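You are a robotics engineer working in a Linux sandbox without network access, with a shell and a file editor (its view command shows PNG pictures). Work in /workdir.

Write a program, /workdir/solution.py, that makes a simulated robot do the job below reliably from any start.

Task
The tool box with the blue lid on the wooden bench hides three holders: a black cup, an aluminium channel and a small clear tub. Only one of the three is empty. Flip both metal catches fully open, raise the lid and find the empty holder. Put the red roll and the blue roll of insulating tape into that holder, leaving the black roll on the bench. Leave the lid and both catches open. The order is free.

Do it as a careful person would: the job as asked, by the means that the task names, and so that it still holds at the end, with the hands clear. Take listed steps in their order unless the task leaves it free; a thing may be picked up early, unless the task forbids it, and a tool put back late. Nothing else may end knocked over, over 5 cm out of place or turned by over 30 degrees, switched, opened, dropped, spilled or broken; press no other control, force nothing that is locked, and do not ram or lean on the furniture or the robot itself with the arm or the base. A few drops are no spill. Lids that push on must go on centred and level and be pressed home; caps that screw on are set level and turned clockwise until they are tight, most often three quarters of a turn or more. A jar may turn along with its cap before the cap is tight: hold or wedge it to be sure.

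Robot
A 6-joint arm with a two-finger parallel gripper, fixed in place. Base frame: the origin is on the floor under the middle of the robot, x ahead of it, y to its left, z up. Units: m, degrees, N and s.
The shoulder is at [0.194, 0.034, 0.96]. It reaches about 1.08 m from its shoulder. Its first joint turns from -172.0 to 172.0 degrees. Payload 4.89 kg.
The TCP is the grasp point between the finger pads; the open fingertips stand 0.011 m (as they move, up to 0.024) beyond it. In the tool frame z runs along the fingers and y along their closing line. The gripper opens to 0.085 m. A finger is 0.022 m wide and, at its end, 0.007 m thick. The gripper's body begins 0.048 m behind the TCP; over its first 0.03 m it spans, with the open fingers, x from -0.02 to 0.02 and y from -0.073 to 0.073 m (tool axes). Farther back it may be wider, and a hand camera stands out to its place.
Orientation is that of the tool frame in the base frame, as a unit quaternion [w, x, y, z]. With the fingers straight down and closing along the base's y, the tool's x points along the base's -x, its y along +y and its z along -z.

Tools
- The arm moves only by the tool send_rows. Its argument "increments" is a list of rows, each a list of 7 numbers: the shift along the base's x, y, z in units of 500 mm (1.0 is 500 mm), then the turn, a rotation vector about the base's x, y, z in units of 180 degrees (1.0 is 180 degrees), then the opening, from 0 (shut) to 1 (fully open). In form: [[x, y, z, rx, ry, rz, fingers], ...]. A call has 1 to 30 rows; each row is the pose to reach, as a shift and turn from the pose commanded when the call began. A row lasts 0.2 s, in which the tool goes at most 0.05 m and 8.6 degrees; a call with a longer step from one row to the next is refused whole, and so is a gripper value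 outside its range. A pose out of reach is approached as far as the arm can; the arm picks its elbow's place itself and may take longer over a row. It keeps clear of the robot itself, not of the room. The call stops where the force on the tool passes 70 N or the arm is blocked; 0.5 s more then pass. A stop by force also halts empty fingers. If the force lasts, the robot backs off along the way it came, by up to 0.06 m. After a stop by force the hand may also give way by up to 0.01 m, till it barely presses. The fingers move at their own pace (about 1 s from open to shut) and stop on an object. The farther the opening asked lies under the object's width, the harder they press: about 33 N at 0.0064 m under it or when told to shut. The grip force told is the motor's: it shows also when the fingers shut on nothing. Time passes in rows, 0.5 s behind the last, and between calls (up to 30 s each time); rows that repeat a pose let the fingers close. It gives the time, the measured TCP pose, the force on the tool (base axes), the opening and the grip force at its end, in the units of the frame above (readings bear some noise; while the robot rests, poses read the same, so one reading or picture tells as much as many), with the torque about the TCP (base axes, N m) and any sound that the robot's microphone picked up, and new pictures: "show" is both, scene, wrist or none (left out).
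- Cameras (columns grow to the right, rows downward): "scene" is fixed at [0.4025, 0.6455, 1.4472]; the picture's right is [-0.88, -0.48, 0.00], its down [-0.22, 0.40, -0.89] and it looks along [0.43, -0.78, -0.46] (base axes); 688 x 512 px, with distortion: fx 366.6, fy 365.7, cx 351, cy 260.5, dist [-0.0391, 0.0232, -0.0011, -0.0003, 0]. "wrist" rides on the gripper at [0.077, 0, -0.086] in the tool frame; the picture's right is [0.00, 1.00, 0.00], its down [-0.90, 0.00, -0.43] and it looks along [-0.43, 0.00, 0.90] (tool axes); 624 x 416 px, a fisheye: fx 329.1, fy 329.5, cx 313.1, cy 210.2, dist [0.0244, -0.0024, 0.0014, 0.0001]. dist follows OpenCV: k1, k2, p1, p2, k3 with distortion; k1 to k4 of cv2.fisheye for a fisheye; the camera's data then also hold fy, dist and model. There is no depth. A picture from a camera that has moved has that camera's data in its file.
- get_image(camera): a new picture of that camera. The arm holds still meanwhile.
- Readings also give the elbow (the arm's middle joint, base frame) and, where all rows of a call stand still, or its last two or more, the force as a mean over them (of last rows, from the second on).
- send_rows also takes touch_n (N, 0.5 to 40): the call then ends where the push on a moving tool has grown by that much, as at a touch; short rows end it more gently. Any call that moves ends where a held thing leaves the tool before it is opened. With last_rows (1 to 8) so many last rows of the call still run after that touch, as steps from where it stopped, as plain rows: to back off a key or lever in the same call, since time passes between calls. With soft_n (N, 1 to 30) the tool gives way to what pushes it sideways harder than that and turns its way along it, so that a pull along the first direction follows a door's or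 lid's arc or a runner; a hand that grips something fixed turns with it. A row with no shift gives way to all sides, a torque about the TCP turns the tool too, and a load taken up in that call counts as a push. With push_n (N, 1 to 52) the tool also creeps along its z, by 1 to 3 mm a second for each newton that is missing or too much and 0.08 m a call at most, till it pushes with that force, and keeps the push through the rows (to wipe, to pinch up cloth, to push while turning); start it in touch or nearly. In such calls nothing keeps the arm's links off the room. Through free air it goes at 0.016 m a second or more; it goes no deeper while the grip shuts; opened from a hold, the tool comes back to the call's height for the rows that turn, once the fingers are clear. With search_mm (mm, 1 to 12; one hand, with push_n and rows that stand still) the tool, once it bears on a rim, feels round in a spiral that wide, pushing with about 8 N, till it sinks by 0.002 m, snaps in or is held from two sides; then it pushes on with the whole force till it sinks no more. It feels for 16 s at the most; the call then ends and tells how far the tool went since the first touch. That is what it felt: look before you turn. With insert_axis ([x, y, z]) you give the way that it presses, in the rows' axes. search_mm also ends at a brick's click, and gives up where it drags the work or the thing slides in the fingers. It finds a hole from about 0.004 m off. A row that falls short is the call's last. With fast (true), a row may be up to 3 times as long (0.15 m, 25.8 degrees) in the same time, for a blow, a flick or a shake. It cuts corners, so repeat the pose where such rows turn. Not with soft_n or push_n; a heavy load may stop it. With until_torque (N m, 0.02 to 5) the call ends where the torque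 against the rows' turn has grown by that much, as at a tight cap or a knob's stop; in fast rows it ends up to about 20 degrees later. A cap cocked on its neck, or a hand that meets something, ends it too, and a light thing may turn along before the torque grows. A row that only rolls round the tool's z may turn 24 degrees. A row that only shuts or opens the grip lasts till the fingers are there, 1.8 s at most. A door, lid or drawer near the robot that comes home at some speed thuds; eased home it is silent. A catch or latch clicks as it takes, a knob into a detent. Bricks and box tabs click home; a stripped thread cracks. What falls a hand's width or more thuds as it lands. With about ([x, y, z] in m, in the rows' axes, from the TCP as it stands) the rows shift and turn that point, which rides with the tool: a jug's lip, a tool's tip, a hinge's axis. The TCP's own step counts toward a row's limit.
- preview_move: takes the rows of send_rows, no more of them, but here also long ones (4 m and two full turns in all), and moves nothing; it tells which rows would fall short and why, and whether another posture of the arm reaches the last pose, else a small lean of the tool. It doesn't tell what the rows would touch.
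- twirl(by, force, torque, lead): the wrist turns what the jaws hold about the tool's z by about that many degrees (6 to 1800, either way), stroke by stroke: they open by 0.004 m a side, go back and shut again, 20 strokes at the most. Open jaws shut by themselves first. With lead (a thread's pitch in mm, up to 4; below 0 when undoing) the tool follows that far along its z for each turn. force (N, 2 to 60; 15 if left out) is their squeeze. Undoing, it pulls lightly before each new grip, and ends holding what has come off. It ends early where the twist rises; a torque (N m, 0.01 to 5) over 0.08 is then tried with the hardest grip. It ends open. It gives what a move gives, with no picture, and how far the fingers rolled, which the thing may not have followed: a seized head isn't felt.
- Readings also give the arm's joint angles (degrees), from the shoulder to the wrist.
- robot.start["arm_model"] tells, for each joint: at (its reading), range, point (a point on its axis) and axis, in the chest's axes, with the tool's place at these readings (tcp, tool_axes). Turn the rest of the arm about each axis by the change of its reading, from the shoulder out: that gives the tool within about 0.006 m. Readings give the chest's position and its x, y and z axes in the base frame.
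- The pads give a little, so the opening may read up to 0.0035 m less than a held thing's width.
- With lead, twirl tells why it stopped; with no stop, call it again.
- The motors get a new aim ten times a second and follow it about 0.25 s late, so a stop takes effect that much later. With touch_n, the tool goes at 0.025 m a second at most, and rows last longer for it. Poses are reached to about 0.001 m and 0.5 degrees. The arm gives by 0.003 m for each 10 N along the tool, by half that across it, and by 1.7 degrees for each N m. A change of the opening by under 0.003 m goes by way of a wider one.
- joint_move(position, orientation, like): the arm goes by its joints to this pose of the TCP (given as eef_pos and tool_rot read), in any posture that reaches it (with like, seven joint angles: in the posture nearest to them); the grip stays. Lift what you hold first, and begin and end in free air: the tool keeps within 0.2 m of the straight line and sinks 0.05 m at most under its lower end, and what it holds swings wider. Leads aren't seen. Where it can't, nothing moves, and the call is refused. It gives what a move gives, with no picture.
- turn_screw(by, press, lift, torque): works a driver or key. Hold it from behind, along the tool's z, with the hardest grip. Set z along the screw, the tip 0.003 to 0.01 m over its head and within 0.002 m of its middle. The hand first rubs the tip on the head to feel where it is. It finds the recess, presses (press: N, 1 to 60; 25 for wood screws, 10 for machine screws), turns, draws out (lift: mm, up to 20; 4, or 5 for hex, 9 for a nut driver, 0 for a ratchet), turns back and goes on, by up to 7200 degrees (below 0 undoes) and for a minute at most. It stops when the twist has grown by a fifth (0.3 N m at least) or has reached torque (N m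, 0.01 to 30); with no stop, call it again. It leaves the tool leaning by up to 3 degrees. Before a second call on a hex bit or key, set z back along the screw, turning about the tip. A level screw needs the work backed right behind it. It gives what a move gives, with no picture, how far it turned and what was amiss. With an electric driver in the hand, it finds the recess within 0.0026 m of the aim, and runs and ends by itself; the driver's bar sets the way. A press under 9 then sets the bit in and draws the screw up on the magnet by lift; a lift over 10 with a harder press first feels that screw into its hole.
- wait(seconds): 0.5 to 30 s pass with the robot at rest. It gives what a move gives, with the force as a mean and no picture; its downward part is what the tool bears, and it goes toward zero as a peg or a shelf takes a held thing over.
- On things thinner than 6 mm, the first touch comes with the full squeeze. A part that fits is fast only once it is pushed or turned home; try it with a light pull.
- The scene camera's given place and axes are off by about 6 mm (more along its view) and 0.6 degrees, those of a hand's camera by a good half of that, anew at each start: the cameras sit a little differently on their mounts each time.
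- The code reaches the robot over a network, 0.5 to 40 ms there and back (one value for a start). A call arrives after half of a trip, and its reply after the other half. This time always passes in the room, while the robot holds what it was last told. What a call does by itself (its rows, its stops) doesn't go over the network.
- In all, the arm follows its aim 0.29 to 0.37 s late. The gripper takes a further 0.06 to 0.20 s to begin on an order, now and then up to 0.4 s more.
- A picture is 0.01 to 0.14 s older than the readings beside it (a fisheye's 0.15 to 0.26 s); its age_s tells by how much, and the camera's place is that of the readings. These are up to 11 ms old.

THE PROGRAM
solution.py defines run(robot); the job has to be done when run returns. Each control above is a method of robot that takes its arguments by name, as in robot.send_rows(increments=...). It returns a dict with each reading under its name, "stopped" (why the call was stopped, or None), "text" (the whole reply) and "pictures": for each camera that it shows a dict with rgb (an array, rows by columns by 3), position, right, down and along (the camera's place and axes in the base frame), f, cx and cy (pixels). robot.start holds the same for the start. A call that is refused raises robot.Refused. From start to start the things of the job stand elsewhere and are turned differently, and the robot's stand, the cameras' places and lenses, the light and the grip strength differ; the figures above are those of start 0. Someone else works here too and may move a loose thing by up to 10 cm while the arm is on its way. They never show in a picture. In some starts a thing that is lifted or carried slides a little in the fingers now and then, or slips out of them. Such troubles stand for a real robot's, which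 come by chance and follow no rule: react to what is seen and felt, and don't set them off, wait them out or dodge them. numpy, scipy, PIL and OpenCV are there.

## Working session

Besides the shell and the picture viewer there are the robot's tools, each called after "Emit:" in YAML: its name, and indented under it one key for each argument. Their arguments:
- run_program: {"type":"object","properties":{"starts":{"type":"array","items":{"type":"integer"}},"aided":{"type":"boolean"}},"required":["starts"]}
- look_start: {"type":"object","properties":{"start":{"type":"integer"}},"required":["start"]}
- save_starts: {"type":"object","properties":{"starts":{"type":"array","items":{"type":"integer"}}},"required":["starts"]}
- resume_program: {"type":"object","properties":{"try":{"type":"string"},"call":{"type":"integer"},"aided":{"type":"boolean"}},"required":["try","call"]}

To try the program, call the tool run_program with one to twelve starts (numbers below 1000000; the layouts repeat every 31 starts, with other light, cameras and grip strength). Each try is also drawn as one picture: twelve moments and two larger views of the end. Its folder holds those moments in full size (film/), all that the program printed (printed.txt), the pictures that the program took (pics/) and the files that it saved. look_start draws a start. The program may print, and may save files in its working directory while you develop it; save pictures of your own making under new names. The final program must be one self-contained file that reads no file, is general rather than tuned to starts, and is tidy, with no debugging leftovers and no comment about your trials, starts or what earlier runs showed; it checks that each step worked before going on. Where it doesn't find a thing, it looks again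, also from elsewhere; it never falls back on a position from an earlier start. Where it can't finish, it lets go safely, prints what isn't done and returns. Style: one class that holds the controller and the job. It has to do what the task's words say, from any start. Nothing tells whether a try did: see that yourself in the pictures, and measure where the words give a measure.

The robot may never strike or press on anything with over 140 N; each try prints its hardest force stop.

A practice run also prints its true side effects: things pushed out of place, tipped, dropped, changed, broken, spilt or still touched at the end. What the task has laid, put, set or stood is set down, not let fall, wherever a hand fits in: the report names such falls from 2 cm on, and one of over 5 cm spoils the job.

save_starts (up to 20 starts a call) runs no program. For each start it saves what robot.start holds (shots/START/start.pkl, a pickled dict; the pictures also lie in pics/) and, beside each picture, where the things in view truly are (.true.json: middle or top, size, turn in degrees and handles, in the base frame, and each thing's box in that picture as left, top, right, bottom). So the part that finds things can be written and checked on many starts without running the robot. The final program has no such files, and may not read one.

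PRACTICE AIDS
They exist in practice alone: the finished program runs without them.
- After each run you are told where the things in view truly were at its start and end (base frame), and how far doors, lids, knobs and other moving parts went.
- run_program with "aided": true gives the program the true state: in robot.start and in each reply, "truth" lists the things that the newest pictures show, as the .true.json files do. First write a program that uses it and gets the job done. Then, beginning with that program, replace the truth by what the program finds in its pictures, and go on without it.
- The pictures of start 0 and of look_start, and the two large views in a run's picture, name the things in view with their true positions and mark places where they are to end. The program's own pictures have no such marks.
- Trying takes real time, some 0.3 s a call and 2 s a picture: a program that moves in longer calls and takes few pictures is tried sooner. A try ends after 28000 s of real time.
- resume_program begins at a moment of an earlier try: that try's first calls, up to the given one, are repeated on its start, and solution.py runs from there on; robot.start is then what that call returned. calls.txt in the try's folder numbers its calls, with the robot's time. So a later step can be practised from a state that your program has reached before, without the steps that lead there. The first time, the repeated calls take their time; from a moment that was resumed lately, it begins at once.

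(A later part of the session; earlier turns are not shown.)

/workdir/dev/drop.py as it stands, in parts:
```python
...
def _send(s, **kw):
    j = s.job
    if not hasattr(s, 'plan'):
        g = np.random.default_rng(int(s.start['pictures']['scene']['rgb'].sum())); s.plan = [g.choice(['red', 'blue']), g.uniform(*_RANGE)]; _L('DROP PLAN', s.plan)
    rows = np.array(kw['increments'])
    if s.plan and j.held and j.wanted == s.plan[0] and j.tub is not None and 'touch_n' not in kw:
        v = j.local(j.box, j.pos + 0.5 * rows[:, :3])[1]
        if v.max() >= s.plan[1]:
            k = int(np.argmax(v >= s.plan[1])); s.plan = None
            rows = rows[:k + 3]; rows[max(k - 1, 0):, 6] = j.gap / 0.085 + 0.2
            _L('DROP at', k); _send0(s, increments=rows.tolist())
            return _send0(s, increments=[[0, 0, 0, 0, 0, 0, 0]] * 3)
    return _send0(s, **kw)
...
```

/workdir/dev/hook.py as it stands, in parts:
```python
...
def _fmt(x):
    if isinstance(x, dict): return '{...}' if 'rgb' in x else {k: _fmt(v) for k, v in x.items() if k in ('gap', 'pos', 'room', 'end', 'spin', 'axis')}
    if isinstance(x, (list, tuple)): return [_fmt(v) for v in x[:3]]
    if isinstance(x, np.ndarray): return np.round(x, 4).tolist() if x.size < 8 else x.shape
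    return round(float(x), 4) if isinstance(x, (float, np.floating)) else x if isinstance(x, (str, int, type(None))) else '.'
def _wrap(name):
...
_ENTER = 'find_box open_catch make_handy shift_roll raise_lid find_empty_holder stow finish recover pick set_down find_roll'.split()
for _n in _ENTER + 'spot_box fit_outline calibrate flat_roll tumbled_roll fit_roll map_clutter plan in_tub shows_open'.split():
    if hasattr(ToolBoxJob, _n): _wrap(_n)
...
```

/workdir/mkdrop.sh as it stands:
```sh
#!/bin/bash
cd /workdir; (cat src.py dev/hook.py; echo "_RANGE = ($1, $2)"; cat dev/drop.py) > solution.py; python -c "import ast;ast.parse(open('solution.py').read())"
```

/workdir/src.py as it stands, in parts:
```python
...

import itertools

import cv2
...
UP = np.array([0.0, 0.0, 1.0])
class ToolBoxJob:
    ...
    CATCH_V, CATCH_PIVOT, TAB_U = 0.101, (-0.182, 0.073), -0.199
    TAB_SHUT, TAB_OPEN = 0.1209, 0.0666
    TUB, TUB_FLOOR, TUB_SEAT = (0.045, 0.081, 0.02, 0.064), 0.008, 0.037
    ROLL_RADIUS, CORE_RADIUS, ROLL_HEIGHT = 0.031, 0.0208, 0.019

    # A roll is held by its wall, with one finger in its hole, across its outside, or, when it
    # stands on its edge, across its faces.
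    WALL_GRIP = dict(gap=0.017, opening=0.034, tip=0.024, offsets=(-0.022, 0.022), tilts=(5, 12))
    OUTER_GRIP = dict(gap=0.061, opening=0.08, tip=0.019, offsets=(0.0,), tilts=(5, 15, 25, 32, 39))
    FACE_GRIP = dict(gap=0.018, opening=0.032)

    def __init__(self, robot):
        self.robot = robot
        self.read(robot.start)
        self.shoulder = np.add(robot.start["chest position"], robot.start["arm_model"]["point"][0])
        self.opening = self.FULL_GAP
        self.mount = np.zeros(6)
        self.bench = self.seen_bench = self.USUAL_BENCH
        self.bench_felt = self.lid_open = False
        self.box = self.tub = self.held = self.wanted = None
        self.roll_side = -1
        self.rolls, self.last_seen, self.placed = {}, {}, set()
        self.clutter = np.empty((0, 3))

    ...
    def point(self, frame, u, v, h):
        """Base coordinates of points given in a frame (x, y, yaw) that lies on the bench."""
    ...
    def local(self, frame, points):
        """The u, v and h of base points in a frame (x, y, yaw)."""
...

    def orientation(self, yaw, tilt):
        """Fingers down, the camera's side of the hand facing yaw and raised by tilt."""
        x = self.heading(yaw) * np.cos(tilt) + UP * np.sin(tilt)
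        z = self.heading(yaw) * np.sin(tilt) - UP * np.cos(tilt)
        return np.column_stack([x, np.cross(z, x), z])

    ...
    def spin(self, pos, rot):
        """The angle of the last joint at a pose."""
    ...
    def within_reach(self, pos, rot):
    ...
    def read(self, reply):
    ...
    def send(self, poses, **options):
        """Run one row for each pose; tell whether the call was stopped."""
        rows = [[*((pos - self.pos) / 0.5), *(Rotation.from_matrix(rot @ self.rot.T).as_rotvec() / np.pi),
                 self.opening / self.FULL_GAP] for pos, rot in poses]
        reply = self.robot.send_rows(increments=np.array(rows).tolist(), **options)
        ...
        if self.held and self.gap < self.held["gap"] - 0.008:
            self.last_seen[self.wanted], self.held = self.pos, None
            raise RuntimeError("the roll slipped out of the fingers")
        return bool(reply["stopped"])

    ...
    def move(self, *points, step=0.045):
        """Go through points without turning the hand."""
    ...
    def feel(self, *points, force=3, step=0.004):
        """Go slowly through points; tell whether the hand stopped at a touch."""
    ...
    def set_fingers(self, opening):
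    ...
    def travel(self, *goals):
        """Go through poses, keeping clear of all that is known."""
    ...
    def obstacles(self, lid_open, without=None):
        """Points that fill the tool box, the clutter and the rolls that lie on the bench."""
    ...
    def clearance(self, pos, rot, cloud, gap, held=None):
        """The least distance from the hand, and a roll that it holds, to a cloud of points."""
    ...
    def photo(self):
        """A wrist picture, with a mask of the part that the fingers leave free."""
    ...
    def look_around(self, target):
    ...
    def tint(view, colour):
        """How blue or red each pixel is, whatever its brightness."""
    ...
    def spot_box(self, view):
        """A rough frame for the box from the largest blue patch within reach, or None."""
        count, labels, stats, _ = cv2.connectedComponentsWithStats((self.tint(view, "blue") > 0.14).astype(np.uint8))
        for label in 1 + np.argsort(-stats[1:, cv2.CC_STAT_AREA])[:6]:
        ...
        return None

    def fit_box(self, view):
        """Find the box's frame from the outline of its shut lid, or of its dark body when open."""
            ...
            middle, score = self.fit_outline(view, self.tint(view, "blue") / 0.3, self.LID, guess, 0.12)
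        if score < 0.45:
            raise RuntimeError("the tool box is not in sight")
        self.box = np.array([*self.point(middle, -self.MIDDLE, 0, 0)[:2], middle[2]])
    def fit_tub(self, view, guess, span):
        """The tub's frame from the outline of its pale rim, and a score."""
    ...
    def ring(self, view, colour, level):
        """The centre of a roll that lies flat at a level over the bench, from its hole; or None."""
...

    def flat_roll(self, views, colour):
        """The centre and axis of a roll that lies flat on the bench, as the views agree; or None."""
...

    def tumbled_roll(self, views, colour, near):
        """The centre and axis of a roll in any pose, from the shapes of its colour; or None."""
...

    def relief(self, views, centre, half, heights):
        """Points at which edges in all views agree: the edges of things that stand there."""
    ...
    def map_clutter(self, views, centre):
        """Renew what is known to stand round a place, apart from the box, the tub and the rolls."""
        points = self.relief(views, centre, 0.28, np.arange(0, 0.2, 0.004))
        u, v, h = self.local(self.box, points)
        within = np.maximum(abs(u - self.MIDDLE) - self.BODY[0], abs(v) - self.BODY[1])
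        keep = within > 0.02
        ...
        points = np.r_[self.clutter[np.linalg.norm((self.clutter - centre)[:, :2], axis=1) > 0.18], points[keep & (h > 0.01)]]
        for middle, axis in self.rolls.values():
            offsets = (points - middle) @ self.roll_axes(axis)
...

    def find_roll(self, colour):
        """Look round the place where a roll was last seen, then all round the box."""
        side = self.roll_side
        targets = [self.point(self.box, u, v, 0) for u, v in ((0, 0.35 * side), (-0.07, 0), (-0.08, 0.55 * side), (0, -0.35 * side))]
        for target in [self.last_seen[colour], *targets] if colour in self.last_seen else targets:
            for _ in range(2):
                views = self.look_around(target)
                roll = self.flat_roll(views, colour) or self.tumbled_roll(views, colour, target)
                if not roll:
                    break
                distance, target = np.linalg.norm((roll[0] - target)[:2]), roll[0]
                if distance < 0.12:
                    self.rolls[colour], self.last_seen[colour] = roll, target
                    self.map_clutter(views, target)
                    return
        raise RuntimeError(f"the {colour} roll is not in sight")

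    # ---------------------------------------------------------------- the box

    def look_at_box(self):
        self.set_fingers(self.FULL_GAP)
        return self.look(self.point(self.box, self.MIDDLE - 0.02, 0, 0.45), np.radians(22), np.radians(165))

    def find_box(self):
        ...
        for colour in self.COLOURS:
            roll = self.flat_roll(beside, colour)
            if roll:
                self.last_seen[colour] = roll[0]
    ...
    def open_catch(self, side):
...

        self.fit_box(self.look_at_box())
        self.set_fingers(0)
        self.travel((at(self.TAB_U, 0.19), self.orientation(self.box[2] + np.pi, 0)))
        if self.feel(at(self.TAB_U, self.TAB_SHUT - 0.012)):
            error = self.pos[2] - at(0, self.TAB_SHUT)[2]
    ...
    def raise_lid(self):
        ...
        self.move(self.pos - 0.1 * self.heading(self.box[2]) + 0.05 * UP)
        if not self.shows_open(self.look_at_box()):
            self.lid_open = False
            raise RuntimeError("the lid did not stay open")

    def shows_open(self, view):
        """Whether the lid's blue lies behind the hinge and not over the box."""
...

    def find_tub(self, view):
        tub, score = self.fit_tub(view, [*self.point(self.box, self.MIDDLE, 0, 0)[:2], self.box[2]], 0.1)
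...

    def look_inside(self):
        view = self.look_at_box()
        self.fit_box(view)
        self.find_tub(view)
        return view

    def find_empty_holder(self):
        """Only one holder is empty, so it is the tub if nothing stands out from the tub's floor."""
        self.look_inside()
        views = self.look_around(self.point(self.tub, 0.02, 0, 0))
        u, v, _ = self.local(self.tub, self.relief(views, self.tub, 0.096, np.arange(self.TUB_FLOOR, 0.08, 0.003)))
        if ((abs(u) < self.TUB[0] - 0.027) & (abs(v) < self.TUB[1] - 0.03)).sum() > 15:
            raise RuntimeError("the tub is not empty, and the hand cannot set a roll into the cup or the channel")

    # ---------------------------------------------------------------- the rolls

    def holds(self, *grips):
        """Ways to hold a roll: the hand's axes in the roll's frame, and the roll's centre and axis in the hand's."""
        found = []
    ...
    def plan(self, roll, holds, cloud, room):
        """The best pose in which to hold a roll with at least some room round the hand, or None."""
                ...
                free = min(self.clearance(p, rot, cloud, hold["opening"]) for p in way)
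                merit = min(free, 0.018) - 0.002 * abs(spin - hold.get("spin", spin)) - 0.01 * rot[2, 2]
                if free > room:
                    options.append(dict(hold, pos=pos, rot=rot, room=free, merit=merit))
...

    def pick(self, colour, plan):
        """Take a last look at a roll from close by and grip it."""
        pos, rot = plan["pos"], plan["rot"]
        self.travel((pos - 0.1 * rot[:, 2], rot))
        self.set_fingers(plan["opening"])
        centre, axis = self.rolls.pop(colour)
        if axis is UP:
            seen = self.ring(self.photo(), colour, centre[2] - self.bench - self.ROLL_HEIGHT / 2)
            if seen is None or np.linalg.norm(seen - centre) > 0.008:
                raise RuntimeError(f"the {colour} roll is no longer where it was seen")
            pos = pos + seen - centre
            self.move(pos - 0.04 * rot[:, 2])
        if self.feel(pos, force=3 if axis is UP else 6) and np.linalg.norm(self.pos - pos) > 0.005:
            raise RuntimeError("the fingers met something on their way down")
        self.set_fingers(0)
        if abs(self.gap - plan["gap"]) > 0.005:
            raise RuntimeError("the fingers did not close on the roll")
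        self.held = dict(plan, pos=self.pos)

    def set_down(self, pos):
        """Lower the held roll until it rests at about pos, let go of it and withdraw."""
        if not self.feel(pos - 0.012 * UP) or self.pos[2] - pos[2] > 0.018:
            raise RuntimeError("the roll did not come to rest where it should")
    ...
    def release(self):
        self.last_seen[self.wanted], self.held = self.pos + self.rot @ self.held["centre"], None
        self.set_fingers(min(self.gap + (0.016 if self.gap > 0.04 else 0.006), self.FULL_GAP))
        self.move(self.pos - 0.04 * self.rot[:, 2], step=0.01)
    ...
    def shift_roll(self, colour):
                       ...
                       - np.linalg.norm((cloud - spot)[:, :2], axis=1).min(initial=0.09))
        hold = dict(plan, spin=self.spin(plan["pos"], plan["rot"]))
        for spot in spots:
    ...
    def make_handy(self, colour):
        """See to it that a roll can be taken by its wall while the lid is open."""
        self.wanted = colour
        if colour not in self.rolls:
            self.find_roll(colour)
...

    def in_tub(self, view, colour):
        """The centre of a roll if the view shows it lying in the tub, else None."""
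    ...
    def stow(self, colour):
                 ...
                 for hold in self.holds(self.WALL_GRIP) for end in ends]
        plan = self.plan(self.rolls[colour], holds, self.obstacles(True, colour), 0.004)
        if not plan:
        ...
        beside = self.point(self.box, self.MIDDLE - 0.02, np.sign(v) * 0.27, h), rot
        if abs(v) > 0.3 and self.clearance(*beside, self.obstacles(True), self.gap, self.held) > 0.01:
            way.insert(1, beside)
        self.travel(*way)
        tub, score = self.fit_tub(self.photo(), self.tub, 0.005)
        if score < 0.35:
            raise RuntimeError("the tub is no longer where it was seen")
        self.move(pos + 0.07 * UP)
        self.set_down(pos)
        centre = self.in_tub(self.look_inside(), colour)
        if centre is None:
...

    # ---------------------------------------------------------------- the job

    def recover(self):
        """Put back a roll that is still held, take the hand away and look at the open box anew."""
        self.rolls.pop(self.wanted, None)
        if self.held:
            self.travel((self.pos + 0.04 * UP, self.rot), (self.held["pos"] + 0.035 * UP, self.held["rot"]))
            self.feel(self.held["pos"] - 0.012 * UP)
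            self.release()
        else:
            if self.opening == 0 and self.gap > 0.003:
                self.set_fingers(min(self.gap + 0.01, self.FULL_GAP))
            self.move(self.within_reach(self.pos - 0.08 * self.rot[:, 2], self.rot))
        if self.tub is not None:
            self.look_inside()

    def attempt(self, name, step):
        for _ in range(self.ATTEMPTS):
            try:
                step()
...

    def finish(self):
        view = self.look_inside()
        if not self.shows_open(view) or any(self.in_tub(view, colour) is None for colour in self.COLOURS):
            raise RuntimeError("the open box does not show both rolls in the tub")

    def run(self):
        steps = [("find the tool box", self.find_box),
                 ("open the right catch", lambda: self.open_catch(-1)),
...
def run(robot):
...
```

```bash
cd /workdir && python - <<'E'
s=open('src.py').read()
def rep(a,b,n=1):
    global s
    assert s.count(a)==n,(s.count(a),a)
    s=s.replace(a,b)
def block(start,end,new):
    global s
    i=s.index(start); k=s.index(end,i); s=s[:i]+new+s[k:]

rep('''    OUTER_GRIP = dict(gap=0.061, opening=0.08, tip=0.019, offsets=(0.0,), tilts=(5, 15, 25, 32, 39))''',
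    '''    OUTER_GRIP = dict(gap=0.061, opening=0.08, tip=0.019, offsets=(0.0,), tilts=(5, 15, 25, 32, 39, 46))''')
rep('''        self.box = self.tub = self.held = self.wanted = None
        self.roll_side = -1
        self.rolls, self.last_seen, self.placed = {}, {}, set()
''','''        self.box = self.tub = self.held = None
        self.roll_side = -1
        self.rolls, self.last_seen, self.placed = {}, {}, {}
''')
rep('''    def orientation(self, yaw, tilt):''','''    def over_box(self, points, margin):
        u, v, _ = self.local(self.box, points)
        return (abs(u - self.MIDDLE) < self.BODY[0] + margin) & (abs(v) < self.BODY[1] + margin)

    def over_tub(self, points, margin):
        u, v, _ = self.local(self.tub, points)
        return (abs(u) < self.TUB[0] + margin) & (abs(v) < self.TUB[1] + margin)

    def orientation(self, yaw, tilt):''')
rep('''            self.last_seen[self.wanted], self.held = self.pos, None
''','''            self.last_seen[self.held["colour"]], self.held = self.pos, None
''')
rep("count, labels, stats, _ = cv2.connectedComponentsWithStats((self.tint(view, \"blue\") > 0.14)","_, labels, stats, _ = cv2.connectedComponentsWithStats((self.tint(view, \"blue\") > 0.14)")
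rep("        if score < 0.45:\n","        if score < 0.35:\n")

block("    def flat_roll(self","    def tumbled_roll(self",'''    def flat_roll(self, views, colour, level):
        """The centre and axis of a roll that lies flat at a level, if the views agree on it; else None."""
        found = [centre for centre in (self.ring(view, colour, level) for view in views) if centre is not None]
        if len(found) < 2:
            return None
        centre = np.median(found, axis=0)
        misses = np.sort(np.linalg.norm(found - centre, axis=1))
        return (centre, UP) if misses[-1 - len(found) // 4] < 0.002 else None

''')
rep('''    def relief(self, views''','''    def locate_roll(self, views, colour, near):
        """The centre and axis of a roll: flat on the bench, flat in the tub or in any pose; or None."""
        roll = self.flat_roll(views, colour, 0)
        if roll and not self.over_box(roll[0], 0):
            return roll
        roll = self.flat_roll(views, colour, self.TUB_FLOOR)
        if roll and self.tub is not None and self.over_tub(roll[0], -0.025):
            return roll
        return self.tumbled_roll(views, colour, near)

    def relief(self, views''')
block("        u, v, h = self.local(self.box, points)\n        within","        for middle, axis in self.rolls.values():",'''        heights, keep = points[:, 2] - self.bench, ~self.over_box(points, 0.02)
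        if self.tub is not None:
            keep |= self.over_box(points, -0.025) & ~self.over_tub(points, 0.01) & (heights < 0.08)
        elsewhere = np.linalg.norm((self.clutter - centre)[:, :2], axis=1) > 0.18
        points = np.r_[self.clutter[elsewhere], points[keep & (heights > 0.01)]]
''')
block("    def find_roll(self","    # ---------------------------------------------------------------- the box",'''    def find_roll(self, colour):
        """Look round the place where a roll was last seen, then all round the box."""
        targets = [self.point(self.box, u, v * self.roll_side, 0)
                   for u, v in ((0, 0.35), (-0.07, 0), (-0.08, 0.55), (0, -0.35))]
        if colour in self.last_seen:
            targets.insert(0, self.last_seen[colour])
        for target in targets:
            for _ in range(2):
                views = self.look_around(target)
                roll = self.locate_roll(views, colour, target)
                if not roll:
                    break
                distance, target = np.linalg.norm((roll[0] - target)[:2]), roll[0]
                if distance < 0.12:
                    self.rolls[colour], self.last_seen[colour] = roll, target
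                    if not self.over_box(target, 0.1):
                        self.roll_side = np.sign(self.local(self.box, target)[1])
                    self.map_clutter(views, target)
                    return
        raise RuntimeError(f"the {colour} roll is not in sight")

''')
rep("            roll = self.flat_roll(beside, colour)\n","            roll = self.flat_roll(beside, colour, 0)\n")
rep('''        self.fit_box(self.look_at_box())
        self.set_fingers(0)
        rot = self.orientation(self.box[2] + np.pi, np.radians(-65))
''','''        view = self.look_at_box()
        self.lid_open = self.shows_open(view)
        if self.lid_open:
            return
        self.fit_box(view)
        self.set_fingers(0)
        rot = self.orientation(self.box[2] + np.pi, np.radians(-65))
''')
rep('''        if not self.shows_open(self.look_at_box()):
            self.lid_open = False
            raise''','''        if not self.shows_open(self.look_at_box()):
            raise''')
block("    def find_tub(self","    def find_empty_holder(self",'''    def look_inside(self):
        """Find the open box and the tub in it anew."""
        view = self.look_at_box()
        if not self.shows_open(view):
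            raise RuntimeError("the lid is not open")
        self.fit_box(view)
        middle = self.point(self.box, self.MIDDLE, 0, 0)[:2]
        tub, score = max((self.fit_tub(view, [*middle, self.box[2] + turn], 0.1) for turn in (0, -0.5, 0.5)),
                         key=lambda fit: fit[1])
        if score < 0.5:
            raise RuntimeError("the tub is not in sight")
        self.tub = tub

    def look_around_tub(self):
        self.look_inside()
        return self.look_around(self.point(self.tub, 0.02, 0, 0))

''')
block("        self.look_inside()\n        views = self.look_around(self.point(self.tub, 0.02, 0, 0))\n        u, v, _","            raise RuntimeError(\"the tub is not empty",'''        views = self.look_around_tub()
        edges = self.relief(views, self.tub, 0.096, np.arange(self.TUB_FLOOR, 0.08, 0.003))
        if self.over_tub(edges, -0.028).sum() > 15:
''')
rep('''                merit = min(free, 0.018) - 0.002 * abs(spin - hold.get("spin", spin)) - 0.01 * rot[2, 2]
''','''                merit = (min(free, 0.018) + hold.get("room_after", 0) - 0.01 * rot[2, 2]
                         - 0.002 * abs(spin - hold.get("spin_after", spin)))
''')
block("    def pick(self","    def set_down(self",'''    def pick(self, colour, plan):
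        """Take a last look at a roll from close by and grip it."""
        pos, rot = plan["pos"], plan["rot"]
        self.travel((pos - 0.1 * rot[:, 2], rot))
        self.set_fingers(plan["opening"])
        centre, axis = self.rolls.pop(colour)
        flat = axis[2] == 1
        seen = self.ring(self.photo(), colour, centre[2] - self.bench - self.ROLL_HEIGHT / 2) if flat else None
        if seen is not None:
            self.last_seen[colour] = seen
            if np.linalg.norm(seen - centre) > 0.008:
                raise RuntimeError(f"the {colour} roll is no longer where it was seen")
            pos = pos + seen - centre
            self.move(pos - 0.04 * rot[:, 2])
        if self.feel(pos, force=3 if flat else 6) and np.linalg.norm(self.pos - pos) > 0.005:
            raise RuntimeError("the fingers met something on their way down")
        self.set_fingers(0)
        if abs(self.gap - plan["gap"]) > 0.005:
            raise RuntimeError("the fingers did not close on the roll")
        self.held = dict(plan, pos=self.pos, colour=colour)

''')
rep('''        self.last_seen[self.wanted], self.held = self.pos + self.rot @ self.held["centre"], None
''','''        self.last_seen[self.held["colour"]] = self.pos + self.rot @ self.held["centre"]
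        self.held = None
''')
rep('''hold = dict(plan, spin=self.spin(plan["pos"], plan["rot"]))''','''hold = dict(plan, spin_after=self.spin(plan["pos"], plan["rot"]))''')
rep('''        self.wanted = colour
''','')
block("    def in_tub(self","        plan = self.plan(self.rolls[colour], holds, self.obstacles(True, colour), 0.004)",'''    def check_stowed(self, views, colour):
        """Tell whether the views show a roll down in the tub, and note at which end it lies."""
        self.rolls.pop(colour, None)
        self.placed.pop(colour, None)
        roll = self.locate_roll(views, colour, self.tub)
        if roll and self.over_tub(roll[0], -0.015) and roll[0][2] < self.bench + self.TUB[3] - 0.02:
            self.rolls[colour], self.placed[colour] = roll, np.sign(self.local(self.tub, roll[0])[1])
        return colour in self.placed

    def stow(self, colour):
        """Carry a roll to a free end of the tub and set it down there."""
        self.make_handy(colour)
        cloud, holds = self.obstacles(True, colour), []
        for hold, end in itertools.product(self.holds(self.WALL_GRIP), {-1, 1} - set(self.placed.values())):
            seat = self.seat(hold, end)
            room = min(self.clearance(*seat, cloud, hold["gap"]), 0.005)
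            holds.append(dict(hold, end=end, spin_after=self.spin(*seat), room_after=room))
''')
rep("plan = self.plan(self.rolls[colour], holds, self.obstacles(True, colour), 0.004)","plan = self.plan(self.rolls[colour], holds, cloud, 0.004)")
rep("self.clearance(*beside, self.obstacles(True), self.gap, self.held)","self.clearance(*beside, cloud, self.gap, self.held)")
rep('''        tub, score = self.fit_tub(self.photo(), self.tub, 0.005)
        if score < 0.35:''','''        if self.fit_tub(self.photo(), self.tub, 0.005)[1] < 0.35:''')
block("        centre = self.in_tub(self.look_inside(), colour)","    # ---------------------------------------------------------------- the job",'''        if not self.check_stowed(self.look_around_tub(), colour):
            raise RuntimeError(f"the {colour} roll is not lying in the tub")

''')
block("    def recover(self","    def attempt(self",'''    def recover(self):
        """Put down a roll that is still held, take the hand away and forget what may have moved."""
        self.rolls = {colour: self.rolls[colour] for colour in self.placed}
        if self.held:
            with contextlib.suppress(RuntimeError, self.robot.Refused):
                self.travel((self.pos + 0.04 * UP, self.rot), (self.held["pos"] + 0.035 * UP, self.held["rot"]))
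        if self.held:
            self.feel(np.r_[self.pos[:2], self.bench])
            self.release()
        else:
            if self.opening == 0 and self.gap > 0.003:
                self.set_fingers(min(self.gap + 0.01, self.FULL_GAP))
            self.move(self.within_reach(self.pos - 0.08 * self.rot[:, 2], self.rot))
        if self.tub is not None:
            self.look_inside()

''')
block("    def finish(self","    def run(self)",'''    def finish(self):
        """Take a last look, and fetch again a roll that has not stayed in the tub."""
        views = self.look_around_tub()
        for colour in [colour for colour in self.COLOURS if not self.check_stowed(views, colour)]:
            self.stow(colour)

''')
rep("import itertools\n","import contextlib\nimport itertools\n")
open('src.py','w').write(s)
h=open('dev/hook.py').read()
h=h.replace("map_clutter plan in_tub shows_open","map_clutter plan check_stowed shows_open").replace("'spin', 'axis')","'spin_after', 'room_after', 'axis')").replace("isinstance(x, (str, int, type(None)))","isinstance(x, (str, int, np.bool_, type(None)))")
open('dev/hook.py','w').write(h)
d=open('dev/drop.py').read().replace("j.wanted ==","j.held['colour'] ==");open('dev/drop.py','w').write(d)
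E
python -m pyflakes src.py 2>/dev/null; awk 'length>120{print FNR": "length}' src.py; grep -n wanted src.py; ./mkdrop.sh -0.04 0.06
```

```text
192: 122
194: 125
228: 122
302: 121
459: 127
465: 123
503: 128
619: 123
769: 131
```

Emit:
run_program:
  starts: [12,7,8,15,16,22]
  aided: true

```text
start 12: the program ran to its end; ended at 400 s after 207 calls; force stops 0; side effects: none; picture: runs/017_start12/film.png
truly, at the start (base frame, m): left tool box catch middle [0.419, 0.533, 0.951], turned to 0.0 degrees (shut 0.0, open 100.0); right tool box catch middle [0.561, 0.39, 0.951], turned to 0.0 degrees (shut 0.0, open 100.0); tool box lid middle [0.557, 0.528, 0.986], turned to -0.0 degrees (shut 0.0, open 105.0); insulating tape middle [0.916, 0.216, 0.859], turned 2.0 degrees; insulating tape middle [0.827, 0.169, 0.859], turned -150.0 degrees
truly, at the end (base frame, m): left tool box catch middle [0.404, 0.519, 0.913], turned to 100.0 degrees (shut 0.0, open 100.0); right tool box catch middle [0.546, 0.376, 0.913], turned to 100.0 degrees (shut 0.0, open 100.0); tool box lid middle [0.669, 0.64, 1.024], turned to 105.0 degrees (shut 0.0, open 105.0); insulating tape middle [0.531, 0.561, 0.867], turned 148.0 degrees; spare parts box middle [0.503, 0.588, 0.884], turned -46.0 degrees; insulating tape middle [0.477, 0.617, 0.867], turned -114.0 degrees; tool box middle [0.559, 0.531, 0.896], turned -45.0 degrees; fifty millimetre setting block middle [0.648, 0.489, 0.883], turned -43.0 degrees; sorting cup middle [0.648, 0.489, 0.886], turned -43.0 degrees; blue plastic cap middle [0.593, 0.431, 0.861], turned -45.0 degrees; aluminium channel middle [0.593, 0.431, 0.86], turned -45.0 degrees; bench scale tare button middle [0.303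, 0.735, 0.869], slid to -0.0 (shut 0.0, open 0.002); insulating tape middle [0.806, 0.382, 0.859], turned -45.0 degrees
truly, parts that move: left tool box catch turns from 0 (shut) to 100 (open) degrees: 0 at the start, 0 to 100 on the way, 100 at the end; right tool box catch turns from 0 (shut) to 100 (open) degrees: 0 at the start, 0 to 100 on the way, 100 at the end; tool box lid turns from 0 (shut) to 105 (open) degrees: -0 at the start, -0 to 105 on the way, 105 at the end; spray cleaner trigger turns from 0 (shut) to 20 (open) degrees: -0 at the start, -0 to -0 on the way, -0 at the end; right side bench drawer slides from 0 (shut) to 415 (open) mm: 0 at the start, 0 to 0 on the way, 0 at the end; left side bench drawer slides from 0 (shut) to 415 (open) mm: 0 at the start, 0 to 0 on the way, 0 at the end; bench scale tare button slides from 0 (shut) to 2 (open) mm: -0 at the start, -0 to -0 on the way, -0 at the end
Trying to put the blue roll into the tub: the roll slipped out of the fingers.
Both rolls lie in the tub; the lid and both catches are open.

start 7: the program ran to its end; ended at 409 s after 212 calls; force stops 0; side effects: none; picture: runs/017_start7/film.png
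truly, at the start (base frame, m): left tool box catch middle [0.489, 0.533, 0.951], turned to 0.0 degrees (shut 0.0, open 100.0); right tool box catch middle [0.632, 0.391, 0.951], turned to 0.0 degrees (shut 0.0, open 100.0); tool box lid middle [0.627, 0.529, 0.986], turned to -0.0 degrees (shut 0.0, open 105.0); insulating tape middle [0.783, 0.333, 0.859], turned 46.0 degrees; insulating tape middle [0.83, 0.218, 0.859], turned 106.0 degrees
truly, at the end (base frame, m): left tool box catch middle [0.474, 0.518, 0.913], turned to 100.0 degrees (shut 0.0, open 100.0); right tool box catch middle [0.617, 0.376, 0.913], turned to 100.0 degrees (shut 0.0, open 100.0); tool box lid middle [0.738, 0.64, 1.024], turned to 105.0 degrees (shut 0.0, open 105.0); insulating tape middle [0.601, 0.557, 0.867], turned 2.0 degrees; spare parts box middle [0.575, 0.584, 0.884], turned -45.0 degrees; insulating tape middle [0.548, 0.612, 0.867], turned 141.0 degrees; tool box middle [0.629, 0.53, 0.896], turned -45.0 degrees; fifty millimetre setting block middle [0.718, 0.491, 0.883], turned -45.0 degrees; sorting cup middle [0.718, 0.491, 0.886], turned -45.0 degrees; blue plastic cap middle [0.664, 0.431, 0.861], turned -45.0 degrees; aluminium channel middle [0.664, 0.431, 0.86], turned -45.0 degrees; bench scale tare button middle [0.374, 0.735, 0.869], slid to -0.0 (shut 0.0, open 0.002); insulating tape middle [0.877, 0.382, 0.859], turned -45.0 degrees
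truly, parts that move: left tool box catch turns from 0 (shut) to 100 (open) degrees: 0 at the start, 0 to 100 on the way, 100 at the end; right tool box catch turns from 0 (shut) to 100 (open) degrees: 0 at the start, 0 to 100 on the way, 100 at the end; tool box lid turns from 0 (shut) to 105 (open) degrees: -0 at the start, -0 to 105 on the way, 105 at the end; spray cleaner trigger turns from 0 (shut) to 20 (open) degrees: -0 at the start, -0 to -0 on the way, -0 at the end; left side bench drawer slides from 0 (shut) to 415 (open) mm: 0 at the start, 0 to 0 on the way, 0 at the end; bench scale tare button slides from 0 (shut) to 2 (open) mm: -0 at the start, -0 to -0 on the way, -0 at the end; right side bench drawer slides from 0 (shut) to 415 (open) mm: 0 at the start, 0 to 0 on the way, 0 at the end
Trying to put the blue roll into the tub: the roll slipped out of the fingers.
Both rolls lie in the tub; the lid and both catches are open.

start 8: the program ran to its end; ended at 408 s after 209 calls; force stops 0; side effects: none; picture: runs/017_start8/film.png
truly, at the start (base frame, m): left tool box catch middle [0.489, 0.533, 0.951], turned to 0.0 degrees (shut 0.0, open 100.0); right tool box catch middle [0.632, 0.39, 0.951], turned to 0.0 degrees (shut 0.0, open 100.0); tool box lid middle [0.627, 0.528, 0.986], turned to -0.0 degrees (shut 0.0, open 105.0); insulating tape middle [0.8, 0.313, 0.859], turned -155.0 degrees; insulating tape middle [0.856, 0.223, 0.859], turned 142.0 degrees
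truly, at the end (base frame, m): left tool box catch middle [0.475, 0.518, 0.913], turned to 100.0 degrees (shut 0.0, open 100.0); right tool box catch middle [0.617, 0.376, 0.913], turned to 100.0 degrees (shut 0.0, open 100.0); tool box lid middle [0.739, 0.64, 1.024], turned to 105.0 degrees (shut 0.0, open 105.0); insulating tape middle [0.6, 0.562, 0.867], turned -139.0 degrees; spare parts box middle [0.573, 0.59, 0.884], turned -43.0 degrees; insulating tape middle [0.546, 0.618, 0.867], turned 178.0 degrees; tool box middle [0.63, 0.531, 0.896], turned -45.0 degrees; fifty millimetre setting block middle [0.718, 0.492, 0.883], turned -45.0 degrees; sorting cup middle [0.718, 0.492, 0.886], turned -45.0 degrees; blue plastic cap middle [0.664, 0.431, 0.861], turned -45.0 degrees; aluminium channel middle [0.664, 0.431, 0.86], turned -45.0 degrees; bench scale tare button middle [0.374, 0.735, 0.869], slid to -0.0 (shut 0.0, open 0.002); insulating tape middle [0.877, 0.382, 0.859], turned -45.0 degrees
truly, parts that move: left tool box catch turns from 0 (shut) to 100 (open) degrees: 0 at the start, 0 to 100 on the way, 100 at the end; right tool box catch turns from 0 (shut) to 100 (open) degrees: 0 at the start, 0 to 100 on the way, 100 at the end; tool box lid turns from 0 (shut) to 105 (open) degrees: -0 at the start, -0 to 105 on the way, 105 at the end; spray cleaner trigger turns from 0 (shut) to 20 (open) degrees: -0 at the start, -0 to -0 on the way, -0 at the end; left side bench drawer slides from 0 (shut) to 415 (open) mm: 0 at the start, 0 to 0 on the way, 0 at the end; bench scale tare button slides from 0 (shut) to 2 (open) mm: -0 at the start, -0 to -0 on the way, -0 at the end; right side bench drawer slides from 0 (shut) to 415 (open) mm: 0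 at the start, 0 to 0 on the way, 0 at the end
Trying to put the blue roll into the tub: the roll slipped out of the fingers.
Both rolls lie in the tub; the lid and both catches are open.

start 15: the program ran to its end; ended at 455 s after 253 calls; force stops 0; side effects: none; picture: runs/017_start15/film.png
truly, at the start (base frame, m): left tool box catch middle [0.419, 0.533, 0.951], turned to 0.0 degrees (shut 0.0, open 100.0); right tool box catch middle [0.561, 0.391, 0.951], turned to 0.0 degrees (shut 0.0, open 100.0); tool box lid middle [0.557, 0.529, 0.986], turned to -0.0 degrees (shut 0.0, open 105.0); insulating tape middle [0.737, 0.24, 0.859], turned -173.0 degrees; insulating tape middle [0.911, 0.27, 0.859], turned -148.0 degrees
truly, at the end (base frame, m): left tool box catch middle [0.404, 0.52, 0.913], turned to 100.0 degrees (shut 0.0, open 100.0); right tool box catch middle [0.546, 0.376, 0.913], turned to 100.0 degrees (shut 0.0, open 100.0); tool box lid middle [0.669, 0.64, 1.024], turned to 105.0 degrees (shut 0.0, open 105.0); insulating tape middle [0.533, 0.56, 0.867], turned -126.0 degrees; spare parts box middle [0.504, 0.587, 0.884], turned -45.0 degrees; insulating tape middle [0.478, 0.616, 0.867], turned -139.0 degrees; tool box middle [0.559, 0.531, 0.896], turned -45.0 degrees; fifty millimetre setting block middle [0.647, 0.492, 0.883], turned -45.0 degrees; sorting cup middle [0.647, 0.492, 0.886], turned -45.0 degrees; blue plastic cap middle [0.594, 0.432, 0.861], turned -45.0 degrees; aluminium channel middle [0.593, 0.431, 0.86], turned -45.0 degrees; bench scale tare button middle [0.303, 0.735, 0.869], slid to -0.0 (shut 0.0, open 0.002); insulating tape middle [0.806, 0.382, 0.859], turned -45.0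 degrees
truly, parts that move: left tool box catch turns from 0 (shut) to 100 (open) degrees: 0 at the start, 0 to 100 on the way, 100 at the end; right tool box catch turns from 0 (shut) to 100 (open) degrees: 0 at the start, 0 to 100 on the way, 100 at the end; tool box lid turns from 0 (shut) to 105 (open) degrees: -0 at the start, -0 to 105 on the way, 105 at the end; spray cleaner trigger turns from 0 (shut) to 20 (open) degrees: -0 at the start, -0 to -0 on the way, -0 at the end; right side bench drawer slides from 0 (shut) to 415 (open) mm: 0 at the start, 0 to 0 on the way, 0 at the end; left side bench drawer slides from 0 (shut) to 415 (open) mm: 0 at the start, 0 to 0 on the way, 0 at the end; bench scale tare button slides from 0 (shut) to 2 (open) mm: -0 at the start, -0 to -0 on the way, -0 at the end
Trying to put the red roll into the tub: the roll slipped out of the fingers.
Trying to put the blue roll into the tub: the roll slipped out of the fingers.
Both rolls lie in the tub; the lid and both catches are open.

start 16: the program ran to its end; ended at 560 s after 286 calls; force stops 0; side effects: none; picture: runs/017_start16/film.png
truly, at the start (base frame, m): left tool box catch middle [0.454, 0.569, 0.951], turned to 0.0 degrees (shut 0.0, open 100.0); right tool box catch middle [0.597, 0.426, 0.951], turned to 0.0 degrees (shut 0.0, open 100.0); tool box lid middle [0.592, 0.564, 0.986], turned to -0.0 degrees (shut 0.0, open 105.0); insulating tape middle [0.735, 0.299, 0.859], turned -123.0 degrees; insulating tape middle [0.863, 0.279, 0.859], turned 119.0 degrees
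truly, at the end (base frame, m): left tool box catch middle [0.439, 0.554, 0.913], turned to 100.0 degrees (shut 0.0, open 100.0); right tool box catch middle [0.581, 0.411, 0.913], turned to 100.0 degrees (shut 0.0, open 100.0); tool box lid middle [0.703, 0.675, 1.024], turned to 105.0 degrees (shut 0.0, open 105.0); insulating tape middle [0.59, 0.538, 0.884], turned 177.0 degrees; spare parts box middle [0.538, 0.619, 0.884], turned -44.0 degrees; insulating tape middle [0.51, 0.646, 0.867], turned 149.0 degrees; tool box middle [0.594, 0.566, 0.896], turned -45.0 degrees; fifty millimetre setting block middle [0.682, 0.527, 0.883], turned -45.0 degrees; sorting cup middle [0.682, 0.527, 0.886], turned -45.0 degrees; blue plastic cap middle [0.629, 0.467, 0.861], turned -45.0 degrees; aluminium channel middle [0.628, 0.466, 0.86], turned -45.0 degrees
truly, parts that move: left tool box catch turns from 0 (shut) to 100 (open) degrees: 0 at the start, 0 to 100 on the way, 100 at the end; right tool box catch turns from 0 (shut) to 100 (open) degrees: 0 at the start, 0 to 100 on the way, 100 at the end; tool box lid turns from 0 (shut) to 105 (open) degrees: -0 at the start, -0 to 105 on the way, 105 at the end; bench scale tare button slides from 0 (shut) to 2 (open) mm: -0 at the start, -0 to -0 on the way, -0 at the end; spray cleaner trigger turns from 0 (shut) to 20 (open) degrees: -0 at the start, -0 to -0 on the way, -0 at the end; left side bench drawer slides from 0 (shut) to 415 (open) mm: 0 at the start, 0 to 0 on the way, 0 at the end; right side bench drawer slides from 0 (shut) to 415 (open) mm: 0 at the start, 0 to 0 on the way, 0 at the end
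Trying to put the blue roll into the tub: the roll slipped out of the fingers.
Trying to put the blue roll into the tub: the fingers met something on their way down.
Trying to put the blue roll into the tub: the fingers met something on their way down.
Trying to put the blue roll into the tub: the fingers met something on their way down.
Trying to put the blue roll into the tub: the fingers met something on their way down.
Trying to put the blue roll into the tub: the fingers met something on their way down.
Not done: put the blue roll into the tub; check the result.

start 22: the program ran to its end; ended at 484 s after 247 calls; force stops 0; side effects: insulating tape was dropped, not set down; picture: runs/017_start22/film.png
truly, at the start (base frame, m): left tool box catch middle [0.573, 0.431, 0.951], turned to 0.0 degrees (shut 0.0, open 100.0); right tool box catch middle [0.573, 0.229, 0.951], turned to 0.0 degrees (shut 0.0, open 100.0); tool box lid middle [0.667, 0.33, 0.986], turned to -0.0 degrees (shut 0.0, open 105.0); insulating tape middle [0.826, 0.083, 0.859], turned 80.0 degrees; insulating tape middle [0.893, -0.123, 0.859], turned -48.0 degrees
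truly, at the end (base frame, m): left tool box catch middle [0.552, 0.431, 0.913], turned to 100.0 degrees (shut 0.0, open 100.0); right tool box catch middle [0.552, 0.229, 0.913], turned to 100.0 degrees (shut 0.0, open 100.0); tool box lid middle [0.825, 0.33, 1.024], turned to 105.0 degrees (shut 0.0, open 105.0); insulating tape middle [0.661, 0.379, 0.867], turned -6.0 degrees; spare parts box middle [0.668, 0.416, 0.884], turned -96.0 degrees; insulating tape middle [0.67, 0.454, 0.867], turned -4.0 degrees; tool box middle [0.67, 0.33, 0.896], turned -90.0 degrees; fifty millimetre setting block middle [0.705, 0.24, 0.883], turned -90.0 degrees; sorting cup middle [0.705, 0.24, 0.886], turned -90.0 degrees; blue plastic cap middle [0.624, 0.235, 0.861], turned -90.0 degrees; aluminium channel middle [0.624, 0.235, 0.86], turned -90.0 degrees; insulating tape middle [0.74, 0.05, 0.859], turned -90.0 degrees; green plastic cap middle [0.949, 0.265, 0.859], turned -77.0 degrees; bench scale tare button middle [0.634, 0.655, 0.869], slid to -0.0 (shut 0.0, open 0.002)
truly, parts that move: left tool box catch turns from 0 (shut) to 100 (open) degrees: 0 at the start, 0 to 100 on the way, 100 at the end; right tool box catch turns from 0 (shut) to 100 (open) degrees: 0 at the start, 0 to 100 on the way, 100 at the end; tool box lid turns from 0 (shut) to 105 (open) degrees: -0 at the start, -0 to 105 on the way, 105 at the end; spray cleaner trigger turns from 0 (shut) to 20 (open) degrees: -0 at the start, -0 to -0 on the way, -0 at the end; right side bench drawer slides from 0 (shut) to 415 (open) mm: 0 at the start, 0 to 0 on the way, 0 at the end; left side bench drawer slides from 0 (shut) to 415 (open) mm: 0 at the start, 0 to 0 on the way, 0 at the end; bench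 scale tare button slides from 0 (shut) to 2 (open) mm: -0 at the start, -0 to -0 on the way, -0 at the end
Trying to put the blue roll into the tub: the roll slipped out of the fingers.
Trying to put the blue roll into the tub: the roll did not come to rest where it should.
Both rolls lie in the tub; the lid and both catches are open.
```

```bash
cd /workdir; python dev/after.py 017 | grep -v flat_roll | cut -c1-170 | grep -A22 -E 'start16|start22' | head -60
```

```text
017_start16 ["DROP PLAN [np.str_('blue'), -0.03602552120623702]"]
     ! stow RuntimeError('the roll slipped out of the fingers')
     = tumbled_roll [[0.5956, 0.5374, 0.8905], [-0.0944, -0.9951, 0.0308]]
     > shift_roll ['blue']
     > pick ['blue', {'gap': 0.018, 'axis': [0.0, -1.0, -0.0], 'pos': [0.6014, 0.538, 0.925], 'room': -0.0013}]
     ! stow RuntimeError('the fingers met something on their way down')
     = tumbled_roll [[0.5956, 0.537, 0.8897], [-0.0662, -0.9966, 0.0492]]
     > shift_roll ['blue']
     > pick ['blue', {'gap': 0.018, 'axis': [0.0, 1.0, -0.0], 'pos': [0.6025, 0.5382, 0.9239], 'room': -0.001}]
     ! stow RuntimeError('the fingers met something on their way down')
     = tumbled_roll [[0.5928, 0.5376, 0.8883], [-0.038, -0.9982, 0.0467]]
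     > shift_roll ['blue']
     > pick ['blue', {'gap': 0.018, 'axis': [0.0, 1.0, -0.0], 'pos': [0.6005, 0.5389, 0.9224], 'room': -0.0033}]
     ! stow RuntimeError('the fingers met something on their way down')
     = tumbled_roll [[0.5879, 0.5374, 0.8876], [-0.0267, -0.9987, 0.043]]
     > shift_roll ['blue']
     > pick ['blue', {'gap': 0.018, 'axis': [0.0, 1.0, -0.0], 'pos': [0.5961, 0.5386, 0.9216], 'room': -0.0035}]
     ! stow RuntimeError('the fingers met something on their way down')
     = tumbled_roll [[0.588, 0.5374, 0.8887], [-0.0334, -0.999, 0.0307]]
     > shift_roll ['blue']
     > pick ['blue', {'gap': 0.018, 'axis': [0.0, 1.0, -0.0], 'pos': [0.596, 0.5382, 0.9228], 'room': -0.0038}]
     ! stow RuntimeError('the fingers met something on their way down')
017_start22 ["DROP PLAN [np.str_('blue'), 0.032053075495516024]"]
     ! stow RuntimeError('the roll slipped out of the fingers')
     = tumbled_roll [[0.6219, 0.3223, 0.8917], [0.7935, 0.6081, 0.0232]]
     > shift_roll ['blue']
     > pick ['blue', {'gap': 0.018, 'axis': [0.0, 1.0, -0.0], 'pos': [0.6345, 0.3049, 0.9194], 'room': -0.0054}]
     > pick ['blue', {'gap': 0.017, 'axis': [0.0872, 0.0, -0.9962], 'end': -1, 'spin_after': -2.6706, 'room_after': 0.0024, 'pos': [0.6274, 0.0625, 0.8789]
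     ! stow RuntimeError('the roll did not come to rest where it should')
     > pick ['blue', {'gap': 0.017, 'axis': [0.0872, 0.0, -0.9962], 'end': -1, 'spin_after': -2.6239, 'room_after': -0.0012, 'pos': [0.6274, 0.0614, 0.8789
017_start7 ["DROP PLAN [np.str_('blue'), 0.026741351297516223]"]
     ! stow RuntimeError('the roll slipped out of the fingers')
     = tumbled_roll [[0.6519, 0.4842, 0.8724], [0.1166, 0.2224, 0.968]]
     > shift_roll ['blue']
     > pick ['blue', {'gap': 0.017, 'axis': [0.0872, 0.0, -0.9962], 'pos': [0.6474, 0.4682, 0.8966], 'room': -0.0006}]
     > pick ['blue', {'gap': 0.017, 'axis': [0.0872, 0.0, -0.9962], 'end': -1, 'spin_after': -0.1265, 'room_after': 0.0023, 'pos': [0.7849, 0.3165, 0.8789]
017_start8 ["DROP PLAN [np.str_('blue'), 0.02105481145835201]"]
     ! stow RuntimeError('the roll slipped out of the fingers')
     = tumbled_roll [[0.6302, 0.495, 0.8724], [-0.1399, 0.2527, 0.9574]]
     > shift_roll ['blue']
     > pick ['blue', {'gap': 0.017, 'axis': [0.2079, 0.0, -0.9781], 'pos': [0.6453, 0.5132, 0.891], 'room': 0.0021}]
     > pick ['blue', {'gap': 0.017, 'axis': [0.0872, 0.0, -0.9962], 'end': -1, 'spin_after': -0.1226, 'room_after': 0.0023, 'pos': [0.7871, 0.3215, 0.8789]
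```

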